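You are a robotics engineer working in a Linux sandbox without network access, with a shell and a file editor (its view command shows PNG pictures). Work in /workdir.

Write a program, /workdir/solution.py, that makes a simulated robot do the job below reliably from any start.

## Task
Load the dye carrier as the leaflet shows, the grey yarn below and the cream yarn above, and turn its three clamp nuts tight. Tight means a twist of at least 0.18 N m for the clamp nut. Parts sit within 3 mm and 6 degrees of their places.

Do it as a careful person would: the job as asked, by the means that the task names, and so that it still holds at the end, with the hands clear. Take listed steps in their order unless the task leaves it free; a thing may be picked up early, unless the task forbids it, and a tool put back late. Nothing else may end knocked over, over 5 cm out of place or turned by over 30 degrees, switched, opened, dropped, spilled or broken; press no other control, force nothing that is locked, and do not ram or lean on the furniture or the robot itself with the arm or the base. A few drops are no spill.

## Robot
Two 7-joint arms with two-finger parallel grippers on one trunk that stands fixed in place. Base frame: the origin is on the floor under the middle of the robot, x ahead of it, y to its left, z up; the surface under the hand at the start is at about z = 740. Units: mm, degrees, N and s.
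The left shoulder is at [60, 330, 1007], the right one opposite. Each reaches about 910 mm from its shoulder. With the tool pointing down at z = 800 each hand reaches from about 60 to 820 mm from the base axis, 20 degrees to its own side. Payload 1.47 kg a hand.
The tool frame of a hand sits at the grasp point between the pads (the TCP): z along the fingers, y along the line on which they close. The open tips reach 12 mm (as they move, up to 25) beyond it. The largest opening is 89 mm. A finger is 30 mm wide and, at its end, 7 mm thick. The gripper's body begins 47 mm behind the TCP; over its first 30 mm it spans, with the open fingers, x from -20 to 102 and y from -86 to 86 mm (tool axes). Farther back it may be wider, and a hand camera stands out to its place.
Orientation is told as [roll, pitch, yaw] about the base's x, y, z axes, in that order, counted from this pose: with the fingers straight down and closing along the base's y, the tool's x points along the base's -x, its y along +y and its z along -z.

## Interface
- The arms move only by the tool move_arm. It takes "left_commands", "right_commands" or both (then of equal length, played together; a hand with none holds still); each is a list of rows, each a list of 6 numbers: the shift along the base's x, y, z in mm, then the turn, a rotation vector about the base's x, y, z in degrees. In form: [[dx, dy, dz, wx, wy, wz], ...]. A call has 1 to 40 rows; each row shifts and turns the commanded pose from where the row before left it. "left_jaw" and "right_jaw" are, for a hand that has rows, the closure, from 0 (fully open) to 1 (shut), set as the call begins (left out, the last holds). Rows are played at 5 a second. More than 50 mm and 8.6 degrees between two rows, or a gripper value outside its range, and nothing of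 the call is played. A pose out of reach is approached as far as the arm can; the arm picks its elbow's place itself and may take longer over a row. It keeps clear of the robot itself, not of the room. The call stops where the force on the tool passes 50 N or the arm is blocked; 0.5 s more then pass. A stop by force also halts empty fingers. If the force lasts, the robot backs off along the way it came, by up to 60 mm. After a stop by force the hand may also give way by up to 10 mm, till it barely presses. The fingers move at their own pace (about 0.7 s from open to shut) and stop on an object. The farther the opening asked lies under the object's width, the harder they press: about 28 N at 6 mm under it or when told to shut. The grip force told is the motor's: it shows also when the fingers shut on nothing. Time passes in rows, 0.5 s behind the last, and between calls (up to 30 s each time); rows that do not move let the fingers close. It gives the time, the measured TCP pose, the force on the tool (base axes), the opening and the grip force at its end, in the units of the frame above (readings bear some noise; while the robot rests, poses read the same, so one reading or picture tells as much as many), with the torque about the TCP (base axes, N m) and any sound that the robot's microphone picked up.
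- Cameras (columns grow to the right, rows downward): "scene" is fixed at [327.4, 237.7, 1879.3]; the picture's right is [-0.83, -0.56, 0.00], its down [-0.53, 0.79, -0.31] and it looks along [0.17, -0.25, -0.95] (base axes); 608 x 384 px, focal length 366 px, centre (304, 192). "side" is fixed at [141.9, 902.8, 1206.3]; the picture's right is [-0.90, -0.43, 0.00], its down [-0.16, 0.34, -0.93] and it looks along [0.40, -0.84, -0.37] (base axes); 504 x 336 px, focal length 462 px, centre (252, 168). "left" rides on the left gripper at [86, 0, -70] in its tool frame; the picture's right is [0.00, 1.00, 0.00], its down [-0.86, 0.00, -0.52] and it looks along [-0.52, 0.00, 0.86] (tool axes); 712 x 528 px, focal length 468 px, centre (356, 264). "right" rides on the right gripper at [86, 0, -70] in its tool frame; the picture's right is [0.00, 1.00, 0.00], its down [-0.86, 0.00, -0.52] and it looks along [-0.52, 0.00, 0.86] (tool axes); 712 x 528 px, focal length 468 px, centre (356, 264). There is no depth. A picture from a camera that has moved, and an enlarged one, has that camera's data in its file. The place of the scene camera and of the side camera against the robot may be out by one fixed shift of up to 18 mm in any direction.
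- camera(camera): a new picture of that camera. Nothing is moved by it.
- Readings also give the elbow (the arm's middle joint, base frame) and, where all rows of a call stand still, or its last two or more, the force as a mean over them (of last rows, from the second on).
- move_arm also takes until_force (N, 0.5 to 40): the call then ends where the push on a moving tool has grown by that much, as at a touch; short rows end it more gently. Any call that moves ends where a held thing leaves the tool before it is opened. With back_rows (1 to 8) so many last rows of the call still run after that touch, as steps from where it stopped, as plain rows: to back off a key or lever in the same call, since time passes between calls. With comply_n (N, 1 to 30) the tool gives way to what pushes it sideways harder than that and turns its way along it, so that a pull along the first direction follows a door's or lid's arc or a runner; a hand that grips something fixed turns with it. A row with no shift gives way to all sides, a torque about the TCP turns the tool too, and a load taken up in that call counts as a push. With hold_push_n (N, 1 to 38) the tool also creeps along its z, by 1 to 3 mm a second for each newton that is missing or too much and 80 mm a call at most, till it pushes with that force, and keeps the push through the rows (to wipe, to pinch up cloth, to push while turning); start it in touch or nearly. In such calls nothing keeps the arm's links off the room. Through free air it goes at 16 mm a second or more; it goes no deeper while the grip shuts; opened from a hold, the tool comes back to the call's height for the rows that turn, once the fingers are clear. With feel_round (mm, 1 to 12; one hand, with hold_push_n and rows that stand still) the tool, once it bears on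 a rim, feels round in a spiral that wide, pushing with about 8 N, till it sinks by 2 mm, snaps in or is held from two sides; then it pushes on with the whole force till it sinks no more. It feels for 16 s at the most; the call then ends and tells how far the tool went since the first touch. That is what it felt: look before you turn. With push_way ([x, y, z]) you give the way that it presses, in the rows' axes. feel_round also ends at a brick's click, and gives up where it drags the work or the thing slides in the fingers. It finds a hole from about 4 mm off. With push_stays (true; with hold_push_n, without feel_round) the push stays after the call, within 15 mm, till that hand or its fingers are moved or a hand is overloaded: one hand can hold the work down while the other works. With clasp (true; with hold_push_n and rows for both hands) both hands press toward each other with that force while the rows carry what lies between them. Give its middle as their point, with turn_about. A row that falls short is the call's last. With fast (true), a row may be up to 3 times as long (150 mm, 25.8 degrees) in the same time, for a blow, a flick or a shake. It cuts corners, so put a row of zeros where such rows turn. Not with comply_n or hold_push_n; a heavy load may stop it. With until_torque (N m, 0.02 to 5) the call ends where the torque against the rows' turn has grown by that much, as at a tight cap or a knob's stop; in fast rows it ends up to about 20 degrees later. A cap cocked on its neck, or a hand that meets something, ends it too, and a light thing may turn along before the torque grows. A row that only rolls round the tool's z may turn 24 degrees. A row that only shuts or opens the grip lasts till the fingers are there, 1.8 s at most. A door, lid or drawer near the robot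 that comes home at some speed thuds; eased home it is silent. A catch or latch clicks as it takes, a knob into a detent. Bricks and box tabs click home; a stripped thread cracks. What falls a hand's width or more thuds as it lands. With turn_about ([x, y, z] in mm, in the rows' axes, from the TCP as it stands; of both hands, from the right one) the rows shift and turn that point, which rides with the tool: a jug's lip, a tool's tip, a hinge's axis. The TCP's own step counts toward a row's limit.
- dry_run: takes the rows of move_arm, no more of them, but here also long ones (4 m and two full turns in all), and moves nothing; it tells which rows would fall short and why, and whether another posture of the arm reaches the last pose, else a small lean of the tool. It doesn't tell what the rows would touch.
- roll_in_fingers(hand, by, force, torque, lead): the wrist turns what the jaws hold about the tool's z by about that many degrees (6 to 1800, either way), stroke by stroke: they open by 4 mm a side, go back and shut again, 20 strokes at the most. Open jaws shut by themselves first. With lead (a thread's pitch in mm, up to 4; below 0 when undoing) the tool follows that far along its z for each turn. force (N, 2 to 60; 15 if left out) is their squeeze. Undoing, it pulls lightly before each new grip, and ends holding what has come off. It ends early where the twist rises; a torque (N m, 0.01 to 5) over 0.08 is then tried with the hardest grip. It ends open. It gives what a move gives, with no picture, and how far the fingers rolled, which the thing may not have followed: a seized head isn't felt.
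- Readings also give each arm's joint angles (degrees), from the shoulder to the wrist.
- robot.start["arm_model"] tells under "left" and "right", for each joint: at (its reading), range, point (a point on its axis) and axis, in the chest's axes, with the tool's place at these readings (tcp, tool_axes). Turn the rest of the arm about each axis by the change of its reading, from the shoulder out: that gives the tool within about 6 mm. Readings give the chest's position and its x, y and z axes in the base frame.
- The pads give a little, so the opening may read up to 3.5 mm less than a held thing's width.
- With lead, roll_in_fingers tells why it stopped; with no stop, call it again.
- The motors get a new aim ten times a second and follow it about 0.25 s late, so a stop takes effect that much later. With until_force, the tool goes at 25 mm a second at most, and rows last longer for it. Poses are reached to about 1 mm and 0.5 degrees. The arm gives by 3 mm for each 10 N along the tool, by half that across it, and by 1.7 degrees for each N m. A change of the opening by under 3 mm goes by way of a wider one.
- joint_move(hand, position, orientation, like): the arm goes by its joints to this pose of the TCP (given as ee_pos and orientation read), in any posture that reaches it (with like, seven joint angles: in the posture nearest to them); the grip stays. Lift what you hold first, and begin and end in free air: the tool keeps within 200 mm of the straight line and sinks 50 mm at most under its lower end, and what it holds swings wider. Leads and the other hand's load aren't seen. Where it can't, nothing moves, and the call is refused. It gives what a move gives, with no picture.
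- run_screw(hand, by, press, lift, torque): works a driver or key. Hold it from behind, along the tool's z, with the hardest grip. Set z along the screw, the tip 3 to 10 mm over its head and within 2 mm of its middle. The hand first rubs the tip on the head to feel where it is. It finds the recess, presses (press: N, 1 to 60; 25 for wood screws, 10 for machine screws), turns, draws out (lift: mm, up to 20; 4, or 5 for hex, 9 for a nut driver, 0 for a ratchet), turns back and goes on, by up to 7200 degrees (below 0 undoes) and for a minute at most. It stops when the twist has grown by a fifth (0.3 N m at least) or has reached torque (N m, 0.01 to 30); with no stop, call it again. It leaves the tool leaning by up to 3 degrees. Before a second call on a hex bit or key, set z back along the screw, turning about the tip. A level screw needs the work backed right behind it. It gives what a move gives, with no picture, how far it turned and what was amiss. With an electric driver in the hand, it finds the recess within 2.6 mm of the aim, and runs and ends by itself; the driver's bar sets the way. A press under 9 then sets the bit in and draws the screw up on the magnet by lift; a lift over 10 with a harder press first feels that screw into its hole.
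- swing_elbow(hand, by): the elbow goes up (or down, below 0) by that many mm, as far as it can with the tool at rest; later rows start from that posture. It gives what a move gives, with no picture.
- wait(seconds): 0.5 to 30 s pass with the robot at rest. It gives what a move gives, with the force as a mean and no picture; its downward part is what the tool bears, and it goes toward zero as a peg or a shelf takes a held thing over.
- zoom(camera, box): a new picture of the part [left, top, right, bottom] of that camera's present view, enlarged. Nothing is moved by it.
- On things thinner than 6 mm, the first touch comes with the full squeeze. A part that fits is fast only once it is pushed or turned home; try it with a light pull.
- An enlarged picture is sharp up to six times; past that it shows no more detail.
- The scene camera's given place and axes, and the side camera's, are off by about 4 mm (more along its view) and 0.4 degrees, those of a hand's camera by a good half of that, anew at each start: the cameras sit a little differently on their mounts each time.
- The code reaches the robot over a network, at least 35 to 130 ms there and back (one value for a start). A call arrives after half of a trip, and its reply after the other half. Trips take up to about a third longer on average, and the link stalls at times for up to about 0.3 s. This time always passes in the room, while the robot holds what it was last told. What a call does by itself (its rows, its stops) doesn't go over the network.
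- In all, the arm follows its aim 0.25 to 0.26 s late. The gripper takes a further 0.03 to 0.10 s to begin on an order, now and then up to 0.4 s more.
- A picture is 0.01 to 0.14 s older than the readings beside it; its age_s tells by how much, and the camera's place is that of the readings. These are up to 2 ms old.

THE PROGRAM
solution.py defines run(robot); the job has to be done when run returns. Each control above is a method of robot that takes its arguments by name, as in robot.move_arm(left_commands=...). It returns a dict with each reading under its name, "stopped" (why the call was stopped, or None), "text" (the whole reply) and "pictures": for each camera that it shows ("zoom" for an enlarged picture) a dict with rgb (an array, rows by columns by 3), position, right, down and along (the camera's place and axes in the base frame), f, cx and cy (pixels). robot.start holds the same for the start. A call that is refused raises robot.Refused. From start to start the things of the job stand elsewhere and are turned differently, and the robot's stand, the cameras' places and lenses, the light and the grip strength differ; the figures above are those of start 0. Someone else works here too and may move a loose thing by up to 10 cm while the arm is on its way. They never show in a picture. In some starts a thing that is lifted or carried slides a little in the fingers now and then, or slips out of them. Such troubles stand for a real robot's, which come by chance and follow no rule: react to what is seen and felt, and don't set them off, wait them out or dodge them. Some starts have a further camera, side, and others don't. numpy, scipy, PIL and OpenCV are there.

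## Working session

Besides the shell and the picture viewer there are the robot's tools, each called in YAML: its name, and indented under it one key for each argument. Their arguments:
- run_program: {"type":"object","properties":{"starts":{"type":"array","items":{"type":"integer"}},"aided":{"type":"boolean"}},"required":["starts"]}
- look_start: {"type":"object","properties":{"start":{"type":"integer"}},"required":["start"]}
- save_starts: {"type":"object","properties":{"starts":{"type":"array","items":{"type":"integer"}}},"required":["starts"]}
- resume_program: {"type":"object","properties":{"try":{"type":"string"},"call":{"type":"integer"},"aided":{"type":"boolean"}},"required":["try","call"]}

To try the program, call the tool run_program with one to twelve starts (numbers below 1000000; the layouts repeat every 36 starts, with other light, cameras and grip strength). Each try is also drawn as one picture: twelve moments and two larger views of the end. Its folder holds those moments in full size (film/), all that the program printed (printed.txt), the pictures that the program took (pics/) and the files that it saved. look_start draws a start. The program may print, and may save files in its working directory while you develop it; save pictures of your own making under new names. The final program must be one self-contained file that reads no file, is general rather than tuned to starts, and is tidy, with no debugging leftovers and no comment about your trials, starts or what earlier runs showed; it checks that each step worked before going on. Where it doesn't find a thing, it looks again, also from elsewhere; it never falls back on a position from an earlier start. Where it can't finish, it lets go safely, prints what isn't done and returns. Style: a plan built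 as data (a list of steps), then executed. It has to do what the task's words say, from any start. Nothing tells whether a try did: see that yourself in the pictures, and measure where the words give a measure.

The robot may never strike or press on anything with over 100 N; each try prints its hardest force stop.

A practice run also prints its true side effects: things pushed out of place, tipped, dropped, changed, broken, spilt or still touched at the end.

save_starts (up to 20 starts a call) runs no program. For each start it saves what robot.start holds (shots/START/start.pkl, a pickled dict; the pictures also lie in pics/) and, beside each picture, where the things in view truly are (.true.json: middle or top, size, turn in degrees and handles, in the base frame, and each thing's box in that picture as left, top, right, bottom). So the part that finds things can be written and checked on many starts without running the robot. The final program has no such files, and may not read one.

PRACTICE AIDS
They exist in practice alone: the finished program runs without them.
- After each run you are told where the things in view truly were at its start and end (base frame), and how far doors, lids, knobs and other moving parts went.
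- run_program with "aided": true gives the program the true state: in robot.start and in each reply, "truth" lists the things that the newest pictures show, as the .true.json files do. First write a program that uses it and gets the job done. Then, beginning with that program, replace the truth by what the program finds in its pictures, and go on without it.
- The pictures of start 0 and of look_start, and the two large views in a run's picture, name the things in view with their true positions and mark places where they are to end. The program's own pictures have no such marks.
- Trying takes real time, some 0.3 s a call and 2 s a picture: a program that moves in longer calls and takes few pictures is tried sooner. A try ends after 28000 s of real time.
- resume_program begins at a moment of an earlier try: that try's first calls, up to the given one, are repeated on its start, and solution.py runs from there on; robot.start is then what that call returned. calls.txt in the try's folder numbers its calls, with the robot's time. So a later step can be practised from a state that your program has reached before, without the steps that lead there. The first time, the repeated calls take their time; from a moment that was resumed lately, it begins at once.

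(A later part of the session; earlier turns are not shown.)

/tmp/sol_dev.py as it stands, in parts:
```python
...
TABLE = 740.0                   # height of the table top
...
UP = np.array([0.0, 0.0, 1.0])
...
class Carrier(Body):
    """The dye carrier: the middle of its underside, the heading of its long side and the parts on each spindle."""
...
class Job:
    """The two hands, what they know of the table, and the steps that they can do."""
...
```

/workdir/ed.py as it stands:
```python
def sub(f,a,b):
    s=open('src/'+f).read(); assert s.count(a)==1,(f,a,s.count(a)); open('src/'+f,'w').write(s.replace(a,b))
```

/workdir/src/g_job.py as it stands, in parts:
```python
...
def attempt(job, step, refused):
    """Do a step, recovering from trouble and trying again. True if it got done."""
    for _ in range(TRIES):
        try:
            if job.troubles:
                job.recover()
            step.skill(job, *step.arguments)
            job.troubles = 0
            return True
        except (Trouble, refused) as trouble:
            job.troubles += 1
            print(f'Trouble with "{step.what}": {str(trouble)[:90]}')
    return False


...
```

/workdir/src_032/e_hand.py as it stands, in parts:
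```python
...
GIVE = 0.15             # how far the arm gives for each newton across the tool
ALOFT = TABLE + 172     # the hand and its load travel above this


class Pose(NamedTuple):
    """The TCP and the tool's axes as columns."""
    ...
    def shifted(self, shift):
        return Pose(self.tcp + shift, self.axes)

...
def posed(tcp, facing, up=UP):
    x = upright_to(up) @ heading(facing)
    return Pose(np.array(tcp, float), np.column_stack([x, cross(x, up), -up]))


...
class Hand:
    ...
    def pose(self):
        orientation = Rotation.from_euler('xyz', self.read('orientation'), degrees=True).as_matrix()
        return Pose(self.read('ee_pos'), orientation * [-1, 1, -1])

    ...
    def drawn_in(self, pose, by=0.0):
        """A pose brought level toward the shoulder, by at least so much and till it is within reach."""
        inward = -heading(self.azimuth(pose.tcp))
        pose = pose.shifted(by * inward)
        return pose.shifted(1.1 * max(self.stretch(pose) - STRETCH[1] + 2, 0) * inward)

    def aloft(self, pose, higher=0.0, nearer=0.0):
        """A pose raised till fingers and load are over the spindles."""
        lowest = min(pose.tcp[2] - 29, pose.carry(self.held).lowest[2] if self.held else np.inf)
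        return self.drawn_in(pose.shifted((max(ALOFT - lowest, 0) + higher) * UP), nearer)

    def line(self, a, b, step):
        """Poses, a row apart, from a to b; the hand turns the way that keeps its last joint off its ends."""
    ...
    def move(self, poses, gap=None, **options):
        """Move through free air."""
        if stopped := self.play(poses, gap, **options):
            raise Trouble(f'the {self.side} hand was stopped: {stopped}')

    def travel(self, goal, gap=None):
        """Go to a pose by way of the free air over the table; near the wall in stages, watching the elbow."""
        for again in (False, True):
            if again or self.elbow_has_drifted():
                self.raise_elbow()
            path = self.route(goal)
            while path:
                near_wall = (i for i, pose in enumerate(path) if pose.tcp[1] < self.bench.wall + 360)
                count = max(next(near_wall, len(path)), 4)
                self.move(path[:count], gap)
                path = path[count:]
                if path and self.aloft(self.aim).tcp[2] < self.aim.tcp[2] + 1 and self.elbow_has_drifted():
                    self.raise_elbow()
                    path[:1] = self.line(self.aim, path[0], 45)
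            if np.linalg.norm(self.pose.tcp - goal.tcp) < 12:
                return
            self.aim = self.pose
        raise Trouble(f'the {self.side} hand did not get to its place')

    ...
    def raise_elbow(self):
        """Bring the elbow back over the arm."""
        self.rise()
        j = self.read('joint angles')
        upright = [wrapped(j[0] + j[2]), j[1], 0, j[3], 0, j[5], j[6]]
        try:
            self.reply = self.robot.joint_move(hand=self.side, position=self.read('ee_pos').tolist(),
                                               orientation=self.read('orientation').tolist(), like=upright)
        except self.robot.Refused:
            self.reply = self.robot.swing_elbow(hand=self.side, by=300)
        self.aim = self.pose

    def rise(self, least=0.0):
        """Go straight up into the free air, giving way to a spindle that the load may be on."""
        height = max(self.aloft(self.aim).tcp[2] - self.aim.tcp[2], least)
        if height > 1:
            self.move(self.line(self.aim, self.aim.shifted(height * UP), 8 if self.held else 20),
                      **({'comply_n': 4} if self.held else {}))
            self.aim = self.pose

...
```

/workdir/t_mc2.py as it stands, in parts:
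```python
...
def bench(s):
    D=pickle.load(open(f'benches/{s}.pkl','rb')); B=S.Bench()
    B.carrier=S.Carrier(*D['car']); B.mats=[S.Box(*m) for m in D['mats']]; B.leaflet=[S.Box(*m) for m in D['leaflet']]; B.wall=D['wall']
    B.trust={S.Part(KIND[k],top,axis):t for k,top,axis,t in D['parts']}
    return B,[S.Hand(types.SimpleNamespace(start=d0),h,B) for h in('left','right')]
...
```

```bash
cd /workdir && python3 - <<'E'
from ed import sub
sub('e_hand.py', '''        """Go to a pose by way of the free air over the table; near the wall in stages, watching the elbow."""
''', '''        """Go to a pose through the free air over the table; the arm by the wall in stages, watching its elbow."""
''')
sub('e_hand.py', '''                near_wall = (i for i, pose in enumerate(path) if pose.tcp[1] < self.bench.wall + 360)
                count = max(next(near_wall, len(path)), 4)
''', '''                count = STAGE if self.shoulder[1] < self.bench.wall + 450 else len(path)
''')
sub('e_hand.py', '''        """Bring the elbow back over the arm."""
        self.rise()
''', '''        """Bring the elbow back over the arm, high enough for the tool to dip on the way."""
        self.rise()
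        high = self.drawn_in(self.aloft(self.aim.shifted(-DIP * UP)).shifted(DIP * UP))
        if high.tcp[2] > self.aim.tcp[2] + 5:
            self.move(self.line(self.aim, high, 25) + [high])
''')
sub('e_hand.py', '''ALOFT = TABLE + 172     # the hand and its load travel above this
''', '''ALOFT = TABLE + 172     # the hand and its load travel above this
DIP = 40.0              # how far the tool may sink while the elbow is brought back
STAGE = 4               # rows between two looks at the elbow
''')
E
sed -n '/def travel/,/def rise/p' src/e_hand.py
cat > x_elbow.py <<'E'

np.set_printoptions(precision=0, suppress=True, linewidth=200)
def run(robot):
    job = Job(robot); job.bench.carrier = Carrier(np.array([678., 165, 740]), 178.)
    h = job.hands[1]
    class R:
        start = robot.start; Refused = robot.Refused
        def __getattr__(s, n):
            def f(**k):
                o = getattr(robot, n)(**k)
                if n == 'joint_move' or o['right_elbow'][1] < -345 or o['stopped']: print(n[0], np.array(o['right_ee_pos']), np.array(o['right_joint angles']), np.array(o['right_elbow']), o['time_s'], o['stopped'] or '')
                return o
            return f
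    h.robot = R()
    far = h.aim
    for i in range(3):
        h.travel(h.rest); print('rest')
        h.travel(posed((410, -328, 942), 48 - 70 * i)); print('near')
        h.travel(far); print('far')
E
./build.sh x_elbow.py
```

```text
    def travel(self, goal, gap=None):
        """Go to a pose through the free air over the table; the arm by the wall in stages, watching its elbow."""
        for again in (False, True):
            if again or self.elbow_has_drifted():
                self.raise_elbow()
            path = self.route(goal)
            while path:
                count = STAGE if self.shoulder[1] < self.bench.wall + 450 else len(path)
                self.move(path[:count], gap)
                path = path[count:]
                if path and self.aloft(self.aim).tcp[2] < self.aim.tcp[2] + 1 and self.elbow_has_drifted():
                    self.raise_elbow()
                    path[:1] = self.line(self.aim, path[0], 45)
            if np.linalg.norm(self.pose.tcp - goal.tcp) < 12:
                return
            self.aim = self.pose
        raise Trouble(f'the {self.side} hand did not get to its place')

    def elbow_has_drifted(self):
        """Whether the elbow stands well aside of the upright plane through shoulder and wrist, and can go back."""
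        elbow = self.read('elbow')
        outward = self.sign * (elbow - self.shoulder) @ heading(self.azimuth(self.wrist(self.aim)) + 90)
        most = 20 if elbow[1] < self.bench.wall + 260 else 40
        return abs(self.twist(self.aim)) < TWIST + 15 and not -90 < outward < most

    def raise_elbow(self):
        """Bring the elbow back over the arm, high enough for the tool to dip on the way."""
        self.rise()
        high = self.drawn_in(self.aloft(self.aim.shifted(-DIP * UP)).shifted(DIP * UP))
        if high.tcp[2] > self.aim.tcp[2] + 5:
            self.move(self.line(self.aim, high, 25) + [high])
        j = self.read('joint angles')
        upright = [wrapped(j[0] + j[2]), j[1], 0, j[3], 0, j[5], j[6]]
        try:
            self.reply = self.robot.joint_move(hand=self.side, position=self.read('ee_pos').tolist(),
                                               orientation=self.read('orientation').tolist(), like=upright)
        except self.robot.Refused:
            self.reply = self.robot.swing_elbow(hand=self.side, by=300)
        self.aim = self.pose

    def rise(self, least=0.0):
```

resume_program:
  try: "032_start162"
  call: 353

```text
start 162: the program ran to its end; ended at 690 s after 59 calls; force stops 0; side effects: none; picture: runs/036_start162/film.png
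truly, at the start (base frame, mm): dye carrier middle [678.0, 165.0, 809.0], turned -2.0 degrees; grey yarn package middle [794.0, 471.0, 761.0], turned -58.0 degrees; grey yarn package middle [499.0, 280.0, 761.0], turned -126.0 degrees; grey yarn package middle [601.0, 283.0, 761.0], turned 32.0 degrees; cream yarn package middle [423.0, 463.0, 766.0], turned 12.0 degrees; cream yarn package middle [530.0, 588.0, 767.0], turned 52.0 degrees; cream yarn package middle [453.0, 142.0, 761.0], turned 137.0 degrees; steel seat middle [818.0, -214.0, 746.0], turned 0.0 degrees; red spacer middle [452.0, -28.0, 744.0], turned -29.0 degrees; steel seat middle [716.0, -344.0, 746.0], turned 174.0 degrees; red spacer middle [524.0, -264.0, 753.0], turned 2.0 degrees; steel seat middle [530.0, 61.0, 746.0], turned 177.0 degrees; red spacer middle [410.0, -327.0, 744.0], turned -174.0 degrees; clamp nut middle [664.0, 62.0, 750.0], turned 160.0 degrees; clamp nut middle [604.0, -18.0, 750.0], turned -39.0 degrees; clamp nut middle [769.0, 55.0, 750.0], turned 58.0 degrees
truly, at the end (base frame, mm): dye carrier middle [678.0, 165.0, 809.0], turned -2.0 degrees; grey yarn package middle [764.0, 162.0, 798.0], turned -86.0 degrees; grey yarn package middle [611.0, 48.0, 761.0], turned 84.0 degrees; grey yarn package middle [679.0, 165.0, 798.0], turned 20.0 degrees; cream yarn package middle [423.0, 463.0, 766.0], turned 12.0 degrees; cream yarn package middle [530.0, 588.0, 767.0], turned 52.0 degrees; cream yarn package middle [453.0, 142.0, 761.0], turned 137.0 degrees; steel seat middle [594.0, 169.0, 770.0], turned 34.0 degrees; red spacer middle [452.0, -28.0, 744.0], turned -29.0 degrees; steel seat middle [679.0, 165.0, 770.0], turned -138.0 degrees; red spacer middle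 [524.0, -264.0, 753.0], turned 2.0 degrees; steel seat middle [763.0, 162.0, 770.0], turned 177.0 degrees; red spacer middle [594.0, 169.0, 781.0], turned 178.0 degrees; clamp nut middle [665.0, 62.0, 750.0], turned 160.0 degrees; clamp nut middle [604.0, -18.0, 750.0], turned -39.0 degrees; clamp nut middle [769.0, 55.0, 750.0], turned 58.0 degrees
j [577. 126. 981.] [ 48.  44. -13.  54.  10.  78.  -6.] [ 231. -159. 1185.] 608.8 
m [ 458. -298. 1044.] [ 38. -19. -29. 121.  -9.  75. -11.] [  35. -383. 1298.] 613.7 
j [ 458. -299. 1044.] [  9. -16.  -4. 121.  -0.  74. -18.] [  30. -340. 1303.] 615.8 
rest
m [ 408. -327.  942.] [ 11. -22. -10. 143.  -4.  60. -44.] [   1. -349. 1299.] 620.9 
m [ 408. -327.  942.] [ 11. -22. -10. 143.  -4.  60. -44.] [   1. -349. 1299.] 622.1 
near
m [ 419. -291.  942.] [ 13. -20.  -6. 141.  -2.  59. -40.] [  17. -346. 1302.] 623.5 
far
m [ 440. -368. 1060.] [  6. -19. -10. 121.  -3.  78. -22.] [  14. -346. 1299.] 638.9 
j [ 440. -367. 1060.] [ -2. -19.  -3. 121.  -1.  78. -25.] [  13. -330. 1299.] 640.7 
rest
near
j [523. -15. 982.] [32. 14.  2. 98.  1. 64. 12.] [ 158. -263. 1282.] 653.2 
far
m [ 440. -370. 1060.] [ 11. -20. -14. 121.  -5.  78. -22.] [  14. -351. 1301.] 665.8 
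j [ 440. -370. 1060.] [ -1. -19.  -4. 121.  -2.  78. -25.] [  18. -334. 1303.] 666.8 
rest
near
j [524. -11. 980.] [32. 14.  3. 98.  0. 64. 37.] [ 164. -262. 1276.] 685.5 
far
```

```bash
cd /workdir && python3 - <<'E'
from ed import sub
sub('g_job.py', "{str(trouble)[:90]}", "{trouble}")
E
./build.sh && python3 undef.py; awk 'length>120' solution.py | wc -l; wc -l solution.py; grep -n "open(\|pickle\|truth" solution.py; cp solution.py solution_037.py; rm -rf src_037; cp -r src src_037
```

```text
unused {'run'}
unused methods []
0
1769 solution.py
```

run_program:
  starts: [166,167,168,169,170,171,172,173,174,175,176,177]

```text
start 166: the program ran to its end; ended at 1354 s after 738 calls; force stops 0; side effects: none; picture: runs/037_start166/film.png
truly, at the start (base frame, mm): dye carrier middle [593.0, 109.0, 809.0], turned -79.0 degrees; grey yarn package middle [804.0, 347.0, 761.0], turned 24.0 degrees; grey yarn package middle [465.0, 56.0, 761.0], turned 174.0 degrees; grey yarn package middle [728.0, 246.0, 761.0], turned -128.0 degrees; cream yarn package middle [581.0, 519.0, 761.0], turned 45.0 degrees; cream yarn package middle [495.0, 338.0, 770.0], turned -4.0 degrees; cream yarn package middle [416.0, 182.0, 761.0], turned -118.0 degrees; steel seat middle [408.0, -392.0, 755.0], turned -150.0 degrees; red spacer middle [842.0, -278.0, 744.0], turned -176.0 degrees; steel seat middle [567.0, -91.0, 746.0], turned -94.0 degrees; red spacer middle [754.0, -78.0, 744.0], turned -172.0 degrees; steel seat middle [620.0, -445.0, 746.0], turned 109.0 degrees; red spacer middle [416.0, -51.0, 744.0], turned -165.0 degrees; clamp nut middle [742.0, 81.0, 750.0], turned -52.0 degrees; clamp nut middle [627.0, -347.0, 759.0], turned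 75.0 degrees; clamp nut middle [750.0, -193.0, 750.0], turned 128.0 degrees
truly, at the end (base frame, mm): dye carrier middle [594.0, 109.0, 809.0], turned -79.0 degrees; grey yarn package middle [578.0, 192.0, 798.0], turned 8.0 degrees; grey yarn package middle [595.0, 110.0, 798.0], turned 180.0 degrees; grey yarn package middle [611.0, 26.0, 798.0], turned -108.0 degrees; cream yarn package middle [611.0, 25.0, 849.0], turned -10.0 degrees; cream yarn package middle [595.0, 109.0, 849.0], turned -19.0 degrees; cream yarn package middle [578.0, 193.0, 849.0], turned -110.0 degrees; steel seat middle [611.0, 26.0, 770.0], turned -120.0 degrees; red spacer middle [578.0, 192.0, 823.0], turned -129.0 degrees; steel seat middle [578.0, 192.0, 770.0], turned -77.0 degrees; red spacer middle [594.0, 109.0, 823.0], turned -177.0 degrees; steel seat middle [594.0, 110.0, 770.0], turned 159.0 degrees; red spacer middle [611.0, 26.0, 823.0], turned -146.0 degrees; clamp nut middle [577.0, 193.0, 880.0], turned 166.0 degrees; clamp nut middle [594.0, 109.0, 880.0], turned -92.0 degrees; clamp nut middle [610.0, 26.0, 880.0], turned 21.0 degrees
Nut 1 is tight at 0.31 N m.
Nut 2 is tight at 0.33 N m.
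Nut 3 is tight at 0.30 N m.
Done.

start 167: the program ran to its end; ended at 1381 s after 725 calls; force stops 0; side effects: none; picture: runs/037_start167/film.png
truly, at the start (base frame, mm): dye carrier middle [652.0, 42.0, 809.0], turned -95.0 degrees; grey yarn package middle [389.0, 374.0, 768.0], turned -166.0 degrees; grey yarn package middle [468.0, 490.0, 770.0], turned 171.0 degrees; grey yarn package middle [712.0, 572.0, 761.0], turned 112.0 degrees; cream yarn package middle [680.0, 367.0, 770.0], turned -176.0 degrees; cream yarn package middle [526.0, 300.0, 768.0], turned 139.0 degrees; cream yarn package middle [562.0, 217.0, 761.0], turned -95.0 degrees; steel seat middle [759.0, -211.0, 746.0], turned 19.0 degrees; red spacer middle [430.0, 128.0, 744.0], turned -171.0 degrees; steel seat middle [725.0, -358.0, 746.0], turned -126.0 degrees; red spacer middle [544.0, 5.0, 744.0], turned 34.0 degrees; steel seat middle [693.0, -259.0, 753.0], turned 19.0 degrees; red spacer middle [577.0, -308.0, 753.0], turned -94.0 degrees; clamp nut middle [522.0, -103.0, 758.0], turned 145.0 degrees; clamp nut middle [381.0, -34.0, 750.0], turned -124.0 degrees; clamp nut middle [661.0, -383.0, 750.0], turned 79.0 degrees
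truly, at the end (base frame, mm): dye carrier middle [652.0, 42.0, 809.0], turned -95.0 degrees; grey yarn package middle [645.0, -43.0, 798.0], turned 4.0 degrees; grey yarn package middle [659.0, 127.0, 798.0], turned 146.0 degrees; grey yarn package middle [651.0, 42.0, 798.0], turned 57.0 degrees; cream yarn package middle [651.0, 41.0, 849.0], turned 154.0 degrees; cream yarn package middle [658.0, 126.0, 849.0], turned 135.0 degrees; cream yarn package middle [644.0, -43.0, 849.0], turned -114.0 degrees; steel seat middle [651.0, 41.0, 770.0], turned 28.0 degrees; red spacer middle [659.0, 126.0, 823.0], turned -162.0 degrees; steel seat middle [644.0, -44.0, 770.0], turned -98.0 degrees; red spacer middle [652.0, 42.0, 823.0], turned 148.0 degrees; steel seat middle [659.0, 126.0, 770.0], turned 32.0 degrees; red spacer middle [645.0, -43.0, 823.0], turned -65.0 degrees; clamp nut middle [659.0, 126.0, 880.0], turned -5.0 degrees; clamp nut middle [652.0, 42.0, 880.0], turned 91.0 degrees; clamp nut middle [644.0, -43.0, 880.0], turned 12.0 degrees
Trouble with "put a steel seat on spindle 3": the steel seat has slid in the fingers
Trouble with "put a grey yarn package on spindle 1": the grey yarn package is not seen on its spindle
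Trouble with "put a grey yarn package on spindle 3": a grey yarn package is not where it was
Nut 1 is tight at 0.31 N m.
Nut 2 is tight at 0.41 N m.
Nut 3 is tight at 0.33 N m.
Done.

start 168: the program ran to its end; ended at 1409 s after 767 calls; force stops 0; side effects: none; picture: runs/037_start168/film.png
truly, at the start (base frame, mm): dye carrier middle [629.0, 91.0, 809.0], turned -17.0 degrees; grey yarn package middle [840.0, 367.0, 761.0], turned 172.0 degrees; grey yarn package middle [719.0, 414.0, 770.0], turned -127.0 degrees; grey yarn package middle [582.0, 441.0, 770.0], turned 165.0 degrees; cream yarn package middle [590.0, 239.0, 768.0], turned 76.0 degrees; cream yarn package middle [828.0, 199.0, 761.0], turned -20.0 degrees; cream yarn package middle [490.0, 321.0, 770.0], turned 21.0 degrees; steel seat middle [827.0, -25.0, 746.0], turned 23.0 degrees; red spacer middle [606.0, -45.0, 744.0], turned 163.0 degrees; steel seat middle [538.0, -396.0, 755.0], turned 123.0 degrees; red spacer middle [737.0, -51.0, 744.0], turned -115.0 degrees; steel seat middle [749.0, -188.0, 755.0], turned 47.0 degrees; red spacer middle [565.0, -187.0, 753.0], turned 54.0 degrees; clamp nut middle [529.0, -62.0, 750.0], turned -179.0 degrees; clamp nut middle [600.0, -261.0, 759.0], turned -52.0 degrees; clamp nut middle [552.0, -474.0, 750.0], turned -46.0 degrees
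truly, at the end (base frame, mm): dye carrier middle [629.0, 92.0, 809.0], turned -17.0 degrees; grey yarn package middle [710.0, 67.0, 798.0], turned 156.0 degrees; grey yarn package middle [547.0, 117.0, 798.0], turned -168.0 degrees; grey yarn package middle [630.0, 92.0, 798.0], turned 124.0 degrees; cream yarn package middle [547.0, 117.0, 849.0], turned 10.0 degrees; cream yarn package middle [710.0, 67.0, 849.0], turned -27.0 degrees; cream yarn package middle [629.0, 92.0, 849.0], turned -10.0 degrees; steel seat middle [710.0, 67.0, 770.0], turned 30.0 degrees; red spacer middle [710.0, 67.0, 823.0], turned -177.0 degrees; steel seat middle [629.0, 92.0, 770.0], turned -111.0 degrees; red spacer middle [629.0, 92.0, 823.0], turned -107.0 degrees; steel seat middle [547.0, 117.0, 770.0], turned 116.0 degrees; red spacer middle [547.0, 117.0, 823.0], turned 88.0 degrees; clamp nut middle [710.0, 67.0, 880.0], turned -32.0 degrees; clamp nut middle [547.0, 116.0, 880.0], turned 173.0 degrees; clamp nut middle [629.0, 92.0, 880.0], turned 145.0 degrees
Trouble with "put a steel seat on spindle 2": the steel seat has slid in the fingers
Trouble with "put a steel seat on spindle 3": the right hand did not get to its place
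Nut 1 is tight at 0.29 N m.
Nut 2 is tight at 0.29 N m.
Nut 3 is tight at 0.32 N m.
Done.

start 169: the program ran to its end; ended at 1340 s after 716 calls; force stops 0; side effects: none; picture: runs/037_start169/film.png
truly, at the start (base frame, mm): dye carrier middle [593.0, 110.0, 809.0], turned -90.0 degrees; grey yarn package middle [535.0, 462.0, 770.0], turned -178.0 degrees; grey yarn package middle [745.0, 519.0, 770.0], turned -170.0 degrees; grey yarn package middle [618.0, 569.0, 761.0], turned -38.0 degrees; cream yarn package middle [481.0, 235.0, 761.0], turned 19.0 degrees; cream yarn package middle [781.0, 164.0, 761.0], turned 138.0 degrees; cream yarn package middle [514.0, 341.0, 770.0], turned 179.0 degrees; steel seat middle [817.0, 4.0, 746.0], turned -129.0 degrees; red spacer middle [591.0, -410.0, 744.0], turned 71.0 degrees; steel seat middle [716.0, -221.0, 755.0], turned 148.0 degrees; red spacer middle [502.0, -72.0, 744.0], turned 22.0 degrees; steel seat middle [800.0, -161.0, 751.0], turned -28.0 degrees; red spacer middle [498.0, -360.0, 750.0], turned -90.0 degrees; clamp nut middle [471.0, -172.0, 750.0], turned 168.0 degrees; clamp nut middle [668.0, -63.0, 750.0], turned -153.0 degrees; clamp nut middle [771.0, -285.0, 759.0], turned -5.0 degrees
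truly, at the end (base frame, mm): dye carrier middle [593.0, 110.0, 809.0], turned -90.0 degrees; grey yarn package middle [592.0, 110.0, 798.0], turned 154.0 degrees; grey yarn package middle [593.0, 25.0, 798.0], turned 143.0 degrees; grey yarn package middle [592.0, 194.0, 798.0], turned -78.0 degrees; cream yarn package middle [593.0, 109.0, 849.0], turned -7.0 degrees; cream yarn package middle [593.0, 25.0, 849.0], turned 120.0 degrees; cream yarn package middle [592.0, 195.0, 849.0], turned 164.0 degrees; steel seat middle [593.0, 109.0, 770.0], turned -129.0 degrees; red spacer middle [593.0, 110.0, 823.0], turned 126.0 degrees; steel seat middle [593.0, 25.0, 770.0], turned 174.0 degrees; red spacer middle [593.0, 195.0, 823.0], turned 43.0 degrees; steel seat middle [593.0, 195.0, 770.0], turned -21.0 degrees; red spacer middle [593.0, 25.0, 823.0], turned -84.0 degrees; clamp nut middle [593.0, 195.0, 880.0], turned 12.0 degrees; clamp nut middle [593.0, 110.0, 880.0], turned 25.0 degrees; clamp nut middle [593.0, 25.0, 880.0], turned -144.0 degrees
Trouble with "put a red spacer on spindle 3": the fingers did not close on the red spacer
Nut 1 is tight at 0.29 N m.
Nut 2 is tight at 0.30 N m.
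Nut 3 is tight at 0.33 N m.
Done.

start 170: the program ran to its end; ended at 1453 s after 731 calls; force stops 0; side effects: none; picture: runs/037_start170/film.png
truly, at the start (base frame, mm): dye carrier middle [496.0, 10.0, 809.0], turned 166.0 degrees; grey yarn package middle [472.0, 208.0, 761.0], turned -48.0 degrees; grey yarn package middle [450.0, 418.0, 770.0], turned 165.0 degrees; grey yarn package middle [668.0, 470.0, 768.0], turned 172.0 degrees; cream yarn package middle [706.0, 72.0, 761.0], turned 173.0 degrees; cream yarn package middle [728.0, 351.0, 761.0], turned 175.0 degrees; cream yarn package middle [686.0, 185.0, 761.0], turned 47.0 degrees; steel seat middle [391.0, -338.0, 754.0], turned -151.0 degrees; red spacer middle [481.0, -459.0, 744.0], turned 106.0 degrees; steel seat middle [834.0, -352.0, 746.0], turned -123.0 degrees; red spacer middle [517.0, -106.0, 744.0], turned -179.0 degrees; steel seat middle [517.0, -267.0, 755.0], turned 92.0 degrees; red spacer middle [605.0, -154.0, 753.0], turned 64.0 degrees; clamp nut middle [426.0, -124.0, 750.0], turned 121.0 degrees; clamp nut middle [667.0, -249.0, 759.0], turned 36.0 degrees; clamp nut middle [590.0, -243.0, 759.0], turned -155.0 degrees
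truly, at the end (base frame, mm): dye carrier middle [496.0, 9.0, 809.0], turned 166.0 degrees; grey yarn package middle [413.0, 29.0, 798.0], turned -52.0 degrees; grey yarn package middle [578.0, -11.0, 798.0], turned 123.0 degrees; grey yarn package middle [495.0, 9.0, 798.0], turned 134.0 degrees; cream yarn package middle [579.0, -11.0, 849.0], turned 166.0 degrees; cream yarn package middle [495.0, 9.0, 849.0], turned 145.0 degrees; cream yarn package middle [413.0, 29.0, 849.0], turned 26.0 degrees; steel seat middle [496.0, 9.0, 770.0], turned -133.0 degrees; red spacer middle [413.0, 29.0, 823.0], turned -175.0 degrees; steel seat middle [578.0, -11.0, 770.0], turned -63.0 degrees; red spacer middle [496.0, 9.0, 823.0], turned -149.0 degrees; steel seat middle [413.0, 29.0, 770.0], turned 124.0 degrees; red spacer middle [578.0, -11.0, 823.0], turned 80.0 degrees; clamp nut middle [413.0, 29.0, 880.0], turned -40.0 degrees; clamp nut middle [578.0, -11.0, 880.0], turned -110.0 degrees; clamp nut middle [496.0, 9.0, 880.0], turned 67.0 degrees
Trouble with "put a grey yarn package on spindle 1": a grey yarn package is not where it was
Nut 1 is tight at 0.33 N m.
Nut 2 is tight at 0.31 N m.
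Nut 3 is tight at 0.41 N m.
Done.

start 171: the program ran to its end; ended at 1333 s after 714 calls; force stops 0; side effects: none; picture: runs/037_start171/film.png
truly, at the start (base frame, mm): dye carrier middle [572.0, 106.0, 809.0], turned 85.0 degrees; grey yarn package middle [598.0, 463.0, 770.0], turned -168.0 degrees; grey yarn package middle [445.0, 447.0, 770.0], turned 15.0 degrees; grey yarn package middle [758.0, 341.0, 761.0], turned -55.0 degrees; cream yarn package middle [403.0, 131.0, 761.0], turned -109.0 degrees; cream yarn package middle [610.0, 351.0, 770.0], turned -175.0 degrees; cream yarn package middle [701.0, 166.0, 761.0], turned 70.0 degrees; steel seat middle [722.0, -51.0, 746.0], turned 76.0 degrees; red spacer middle [819.0, -275.0, 744.0], turned 85.0 degrees; steel seat middle [571.0, -368.0, 755.0], turned 153.0 degrees; red spacer middle [539.0, -460.0, 744.0], turned -43.0 degrees; steel seat middle [477.0, 41.0, 746.0], turned 144.0 degrees; red spacer middle [465.0, -44.0, 744.0], turned 156.0 degrees; clamp nut middle [756.0, -362.0, 750.0], turned -48.0 degrees; clamp nut middle [575.0, -90.0, 750.0], turned 115.0 degrees; clamp nut middle [394.0, -335.0, 756.0], turned 98.0 degrees
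truly, at the end (base frame, mm): dye carrier middle [571.0, 106.0, 809.0], turned 85.0 degrees; grey yarn package middle [571.0, 106.0, 798.0], turned 150.0 degrees; grey yarn package middle [579.0, 190.0, 798.0], turned -12.0 degrees; grey yarn package middle [563.0, 21.0, 798.0], turned -84.0 degrees; cream yarn package middle [579.0, 191.0, 849.0], turned -89.0 degrees; cream yarn package middle [563.0, 21.0, 849.0], turned 155.0 degrees; cream yarn package middle [571.0, 106.0, 849.0], turned 64.0 degrees; steel seat middle [571.0, 105.0, 770.0], turned 88.0 degrees; red spacer middle [579.0, 190.0, 823.0], turned 128.0 degrees; steel seat middle [564.0, 21.0, 770.0], turned 176.0 degrees; red spacer middle [571.0, 106.0, 823.0], turned 37.0 degrees; steel seat middle [579.0, 191.0, 770.0], turned 173.0 degrees; red spacer middle [563.0, 21.0, 823.0], turned 163.0 degrees; clamp nut middle [571.0, 106.0, 880.0], turned -179.0 degrees; clamp nut middle [579.0, 190.0, 880.0], turned -21.0 degrees; clamp nut middle [564.0, 21.0, 880.0], turned 78.0 degrees
Nut 1 is tight at 0.31 N m.
Nut 2 is tight at 0.31 N m.
Nut 3 is tight at 0.32 N m.
Done.

start 172: the program ran to its end; ended at 1476 s after 811 calls; force stops 0; side effects: none; picture: runs/037_start172/film.png
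truly, at the start (base frame, mm): dye carrier middle [678.0, 195.0, 809.0], turned -1.0 degrees; grey yarn package middle [695.0, 451.0, 770.0], turned -24.0 degrees; grey yarn package middle [500.0, 253.0, 761.0], turned -168.0 degrees; grey yarn package middle [570.0, 511.0, 770.0], turned -16.0 degrees; cream yarn package middle [496.0, 364.0, 766.0], turned 135.0 degrees; cream yarn package middle [825.0, 418.0, 767.0], turned 134.0 degrees; cream yarn package middle [624.0, 100.0, 761.0], turned -15.0 degrees; steel seat middle [596.0, -60.0, 746.0], turned 50.0 degrees; red spacer middle [544.0, 19.0, 744.0], turned 108.0 degrees; steel seat middle [602.0, -241.0, 755.0], turned -15.0 degrees; red spacer middle [786.0, 43.0, 744.0], turned -99.0 degrees; steel seat middle [487.0, -198.0, 751.0], turned 2.0 degrees; red spacer middle [668.0, 2.0, 744.0], turned 82.0 degrees; clamp nut middle [891.0, -195.0, 750.0], turned 104.0 degrees; clamp nut middle [560.0, -331.0, 759.0], turned -25.0 degrees; clamp nut middle [712.0, -375.0, 759.0], turned -98.0 degrees
truly, at the end (base frame, mm): dye carrier middle [678.0, 195.0, 809.0], turned -1.0 degrees; grey yarn package middle [762.0, 193.0, 798.0], turned -35.0 degrees; grey yarn package middle [677.0, 196.0, 798.0], turned 179.0 degrees; grey yarn package middle [593.0, 196.0, 798.0], turned -56.0 degrees; cream yarn package middle [677.0, 195.0, 849.0], turned 108.0 degrees; cream yarn package middle [763.0, 193.0, 849.0], turned 111.0 degrees; cream yarn package middle [592.0, 197.0, 849.0], turned 30.0 degrees; steel seat middle [593.0, 197.0, 770.0], turned 63.0 degrees; red spacer middle [677.0, 196.0, 823.0], turned 128.0 degrees; steel seat middle [762.0, 193.0, 770.0], turned 103.0 degrees; red spacer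 middle [762.0, 194.0, 823.0], turned -90.0 degrees; steel seat middle [677.0, 195.0, 770.0], turned 19.0 degrees; red spacer middle [593.0, 196.0, 823.0], turned 90.0 degrees; clamp nut middle [763.0, 194.0, 880.0], turned -113.0 degrees; clamp nut middle [593.0, 197.0, 880.0], turned -171.0 degrees; clamp nut middle [678.0, 195.0, 880.0], turned 38.0 degrees
Trouble with "put a grey yarn package on spindle 3": a grey yarn package is not where it was
Nut 1 is tight at 0.31 N m.
Nut 2 is tight at 0.31 N m.
Nut 3 is tight at 0.34 N m.
Done.

start 173: the program ran to its end; ended at 1374 s after 751 calls; force stops 0; side effects: none; picture: runs/037_start173/film.png
truly, at the start (base frame, mm): dye carrier middle [653.0, -11.0, 809.0], turned -91.0 degrees; grey yarn package middle [726.0, 178.0, 761.0], turned -54.0 degrees; grey yarn package middle [603.0, 252.0, 770.0], turned -68.0 degrees; grey yarn package middle [729.0, 301.0, 770.0], turned -16.0 degrees; cream yarn package middle [787.0, 81.0, 761.0], turned -158.0 degrees; cream yarn package middle [725.0, 430.0, 770.0], turned 64.0 degrees; cream yarn package middle [499.0, 279.0, 770.0], turned 93.0 degrees; steel seat middle [652.0, -251.0, 755.0], turned -142.0 degrees; red spacer middle [531.0, -528.0, 744.0], turned 150.0 degrees; steel seat middle [754.0, -203.0, 753.0], turned 28.0 degrees; red spacer middle [853.0, -161.0, 744.0], turned 112.0 degrees; steel seat middle [616.0, -338.0, 755.0], turned -115.0 degrees; red spacer middle [761.0, -436.0, 753.0], turned -161.0 degrees; clamp nut middle [509.0, -16.0, 750.0], turned -136.0 degrees; clamp nut middle [766.0, -14.0, 750.0], turned -151.0 degrees; clamp nut middle [611.0, -505.0, 750.0], turned -168.0 degrees
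truly, at the end (base frame, mm): dye carrier middle [652.0, -11.0, 809.0], turned -91.0 degrees; grey yarn package middle [651.0, -96.0, 798.0], turned -73.0 degrees; grey yarn package middle [653.0, 73.0, 798.0], turned -87.0 degrees; grey yarn package middle [652.0, -11.0, 798.0], turned -90.0 degrees; cream yarn package middle [650.0, -96.0, 849.0], turned -165.0 degrees; cream yarn package middle [652.0, -12.0, 849.0], turned -9.0 degrees; cream yarn package middle [653.0, 73.0, 849.0], turned 75.0 degrees; steel seat middle [652.0, -12.0, 770.0], turned -148.0 degrees; red spacer middle [650.0, -96.0, 823.0], turned -174.0 degrees; steel seat middle [654.0, 73.0, 770.0], turned 15.0 degrees; red spacer middle [654.0, 73.0, 823.0], turned 132.0 degrees; steel seat middle [650.0, -97.0, 770.0], turned -92.0 degrees; red spacer middle [652.0, -12.0, 823.0], turned -119.0 degrees; clamp nut middle [654.0, 74.0, 880.0], turned 69.0 degrees; clamp nut middle [650.0, -96.0, 880.0], turned -6.0 degrees; clamp nut middle [652.0, -11.0, 880.0], turned 56.0 degrees
Nut 1 is tight at 0.36 N m.
Nut 2 is tight at 0.37 N m.
Nut 3 is tight at 0.33 N m.
Done.

start 174: the program ran to its end; ended at 1387 s after 776 calls; force stops 0; side effects: none; picture: runs/037_start174/film.png
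truly, at the start (base frame, mm): dye carrier middle [557.0, -68.0, 809.0], turned 180.0 degrees; grey yarn package middle [536.0, 204.0, 770.0], turned -19.0 degrees; grey yarn package middle [606.0, 417.0, 761.0], turned -114.0 degrees; grey yarn package middle [632.0, 255.0, 770.0], turned 9.0 degrees; cream yarn package middle [508.0, 296.0, 770.0], turned -54.0 degrees; cream yarn package middle [573.0, 98.0, 761.0], turned -85.0 degrees; cream yarn package middle [355.0, 97.0, 761.0], turned -73.0 degrees; steel seat middle [683.0, -357.0, 746.0], turned 76.0 degrees; red spacer middle [357.0, -466.0, 753.0], turned -110.0 degrees; steel seat middle [618.0, -322.0, 755.0], turned 89.0 degrees; red spacer middle [523.0, -213.0, 744.0], turned -110.0 degrees; steel seat middle [593.0, -175.0, 746.0], turned 24.0 degrees; red spacer middle [330.0, -290.0, 750.0], turned -26.0 degrees; clamp nut middle [658.0, 33.0, 750.0], turned 127.0 degrees; clamp nut middle [724.0, -445.0, 750.0], turned 147.0 degrees; clamp nut middle [576.0, -401.0, 759.0], turned 1.0 degrees
truly, at the end (base frame, mm): dye carrier middle [556.0, -68.0, 809.0], turned 179.0 degrees; grey yarn package middle [641.0, -70.0, 798.0], turned -39.0 degrees; grey yarn package middle [471.0, -67.0, 798.0], turned -173.0 degrees; grey yarn package middle [556.0, -69.0, 798.0], turned -25.0 degrees; cream yarn package middle [471.0, -67.0, 849.0], turned -99.0 degrees; cream yarn package middle [641.0, -70.0, 849.0], turned -91.0 degrees; cream yarn package middle [556.0, -69.0, 849.0], turned -105.0 degrees; steel seat middle [641.0, -69.0, 770.0], turned 98.0 degrees; red spacer middle [556.0, -68.0, 823.0], turned -55.0 degrees; steel seat middle [472.0, -67.0, 770.0], turned 120.0 degrees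; red spacer middle [472.0, -67.0, 823.0], turned -93.0 degrees; steel seat middle [557.0, -68.0, 770.0], turned 38.0 degrees; red spacer middle [641.0, -69.0, 823.0], turned 42.0 degrees; clamp nut middle [471.0, -67.0, 880.0], turned -30.0 degrees; clamp nut middle [641.0, -69.0, 880.0], turned 19.0 degrees; clamp nut middle [556.0, -68.0, 880.0], turned -121.0 degrees
Nut 1 is tight at 0.30 N m.
Nut 2 is tight at 0.31 N m.
Nut 3 is tight at 0.32 N m.
Done.

start 175: the program ran to its end; ended at 1404 s after 761 calls; force stops 0; side effects: none; picture: runs/037_start175/film.png
truly, at the start (base frame, mm): dye carrier middle [615.0, 40.0, 809.0], turned -90.0 degrees; grey yarn package middle [442.0, 204.0, 761.0], turned -42.0 degrees; grey yarn package middle [597.0, 536.0, 761.0], turned -80.0 degrees; grey yarn package middle [554.0, 317.0, 770.0], turned -120.0 degrees; cream yarn package middle [734.0, 159.0, 761.0], turned -178.0 degrees; cream yarn package middle [508.0, 421.0, 770.0], turned 37.0 degrees; cream yarn package middle [523.0, 146.0, 761.0], turned 177.0 degrees; steel seat middle [490.0, 78.0, 746.0], turned 71.0 degrees; red spacer middle [579.0, -154.0, 750.0], turned 26.0 degrees; steel seat middle [497.0, -11.0, 746.0], turned -58.0 degrees; red spacer middle [650.0, -360.0, 753.0], turned -175.0 degrees; steel seat middle [758.0, -210.0, 746.0], turned 57.0 degrees; red spacer middle [731.0, -44.0, 744.0], turned -74.0 degrees; clamp nut middle [611.0, -476.0, 750.0], turned 161.0 degrees; clamp nut middle [666.0, -213.0, 759.0], turned -59.0 degrees; clamp nut middle [802.0, -306.0, 750.0], turned 71.0 degrees
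truly, at the end (base frame, mm): dye carrier middle [615.0, 40.0, 809.0], turned -90.0 degrees; grey yarn package middle [615.0, -45.0, 798.0], turned -74.0 degrees; grey yarn package middle [615.0, 40.0, 798.0], turned -135.0 degrees; grey yarn package middle [615.0, 125.0, 798.0], turned -135.0 degrees; cream yarn package middle [615.0, 125.0, 849.0], turned 179.0 degrees; cream yarn package middle [616.0, 40.0, 849.0], turned -9.0 degrees; cream yarn package middle [616.0, -45.0, 849.0], turned -176.0 degrees; steel seat middle [615.0, 41.0, 770.0], turned 56.0 degrees; red spacer middle [615.0, 125.0, 823.0], turned 71.0 degrees; steel seat middle [615.0, 126.0, 770.0], turned -19.0 degrees; red spacer middle [616.0, 40.0, 823.0], turned -144.0 degrees; red spacer middle [615.0, -44.0, 823.0], turned -70.0 degrees; clamp nut middle [615.0, -45.0, 880.0], turned 59.0 degrees; clamp nut middle [615.0, 40.0, 880.0], turned 155.0 degrees; clamp nut middle [615.0, 125.0, 880.0], turned -124.0 degrees; carrier parts board middle [590.0, -289.0, 744.0], turned -89.0 degrees
Trouble with "put a red spacer on spindle 1": the fingers met something beside a red spacer
Nut 1 is tight at 0.31 N m.
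Nut 2 is tight at 0.29 N m.
Nut 3 is tight at 0.30 N m.
Done.

start 176: the program ran to its end; ended at 1425 s after 784 calls; force stops 0; side effects: none; picture: runs/037_start176/film.png
truly, at the start (base frame, mm): dye carrier middle [509.0, -59.0, 809.0], turned -87.0 degrees; grey yarn package middle [547.0, 405.0, 767.0], turned -105.0 degrees; grey yarn package middle [624.0, 77.0, 761.0], turned 79.0 degrees; grey yarn package middle [405.0, 353.0, 770.0], turned -108.0 degrees; cream yarn package middle [530.0, 123.0, 761.0], turned 22.0 degrees; cream yarn package middle [400.0, 103.0, 761.0], turned 117.0 degrees; cream yarn package middle [357.0, 194.0, 770.0], turned -158.0 degrees; steel seat middle [390.0, -150.0, 746.0], turned -90.0 degrees; red spacer middle [383.0, -26.0, 744.0], turned 140.0 degrees; steel seat middle [448.0, -385.0, 755.0], turned -173.0 degrees; red spacer middle [583.0, -539.0, 744.0], turned 35.0 degrees; steel seat middle [609.0, -188.0, 746.0], turned -139.0 degrees; red spacer middle [371.0, -445.0, 753.0], turned -45.0 degrees; clamp nut middle [493.0, -272.0, 759.0], turned -157.0 degrees; clamp nut middle [607.0, -97.0, 750.0], turned -177.0 degrees; clamp nut middle [428.0, -597.0, 750.0], turned -135.0 degrees
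truly, at the end (base frame, mm): dye carrier middle [507.0, -59.0, 809.0], turned -87.0 degrees; grey yarn package middle [511.0, -143.0, 798.0], turned -157.0 degrees; grey yarn package middle [507.0, -58.0, 798.0], turned 59.0 degrees; grey yarn package middle [503.0, 26.0, 798.0], turned -140.0 degrees; cream yarn package middle [503.0, 26.0, 849.0], turned 19.0 degrees; cream yarn package middle [507.0, -58.0, 849.0], turned 99.0 degrees; cream yarn package middle [511.0, -143.0, 849.0], turned -180.0 degrees; steel seat middle [512.0, -143.0, 770.0], turned -80.0 degrees; red spacer middle [511.0, -143.0, 823.0], turned 143.0 degrees; steel seat middle [503.0, 26.0, 770.0], turned -116.0 degrees; red spacer middle [507.0, -59.0, 823.0], turned 89.0 degrees; steel seat middle [507.0, -59.0, 770.0], turned -114.0 degrees; red spacer middle [503.0, 26.0, 823.0], turned 25.0 degrees; clamp nut middle [507.0, -59.0, 880.0], turned 57.0 degrees; clamp nut middle [512.0, -143.0, 880.0], turned -55.0 degrees; clamp nut middle [503.0, 26.0, 880.0], turned 128.0 degrees
Nut 1 is tight at 0.32 N m.
Nut 2 is tight at 0.38 N m.
Nut 3 is tight at 0.33 N m.
Done.

start 177: the program ran to its end; ended at 1469 s after 852 calls; force stops 0; side effects: none; picture: runs/037_start177/film.png
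truly, at the start (base frame, mm): dye carrier middle [680.0, 45.0, 809.0], turned 173.0 degrees; grey yarn package middle [795.0, 228.0, 768.0], turned -113.0 degrees; grey yarn package middle [712.0, 234.0, 770.0], turned -175.0 degrees; grey yarn package middle [490.0, 380.0, 767.0], turned 0.0 degrees; cream yarn package middle [766.0, -82.0, 761.0], turned -102.0 degrees; cream yarn package middle [620.0, 303.0, 770.0], turned -169.0 degrees; cream yarn package middle [578.0, -71.0, 761.0], turned -118.0 degrees; steel seat middle [489.0, -58.0, 746.0], turned 168.0 degrees; red spacer middle [512.0, -158.0, 744.0], turned 72.0 degrees; steel seat middle [688.0, -451.0, 755.0], turned -112.0 degrees; red spacer middle [726.0, -271.0, 753.0], turned 90.0 degrees; steel seat middle [532.0, -365.0, 755.0], turned -71.0 degrees; red spacer middle [589.0, -208.0, 744.0], turned -107.0 degrees; clamp nut middle [724.0, -540.0, 750.0], turned 63.0 degrees; clamp nut middle [799.0, -156.0, 750.0], turned 7.0 degrees; clamp nut middle [669.0, -139.0, 750.0], turned 36.0 degrees
truly, at the end (base frame, mm): dye carrier middle [680.0, 46.0, 809.0], turned 174.0 degrees; grey yarn package middle [764.0, 37.0, 798.0], turned -150.0 degrees; grey yarn package middle [596.0, 56.0, 798.0], turned 166.0 degrees; grey yarn package middle [680.0, 47.0, 798.0], turned -13.0 degrees; cream yarn package middle [764.0, 36.0, 849.0], turned -96.0 degrees; cream yarn package middle [595.0, 55.0, 849.0], turned 163.0 degrees; cream yarn package middle [680.0, 47.0, 849.0], turned -111.0 degrees; steel seat middle [680.0, 46.0, 770.0], turned -126.0 degrees; red spacer middle [679.0, 46.0, 823.0], turned 46.0 degrees; steel seat middle [764.0, 36.0, 770.0], turned -75.0 degrees; red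 spacer middle [595.0, 56.0, 823.0], turned 119.0 degrees; steel seat middle [595.0, 56.0, 770.0], turned -49.0 degrees; red spacer middle [764.0, 36.0, 823.0], turned -76.0 degrees; clamp nut middle [680.0, 46.0, 880.0], turned -139.0 degrees; clamp nut middle [764.0, 36.0, 880.0], turned 120.0 degrees; clamp nut middle [595.0, 55.0, 880.0], turned -106.0 degrees
Trouble with "put a grey yarn package on spindle 1": a grey yarn package is not where it was
Nut 1 is tight at 0.30 N m.
Nut 2 is tight at 0.34 N m.
Nut 3 is tight at 0.30 N m.
Done.
```

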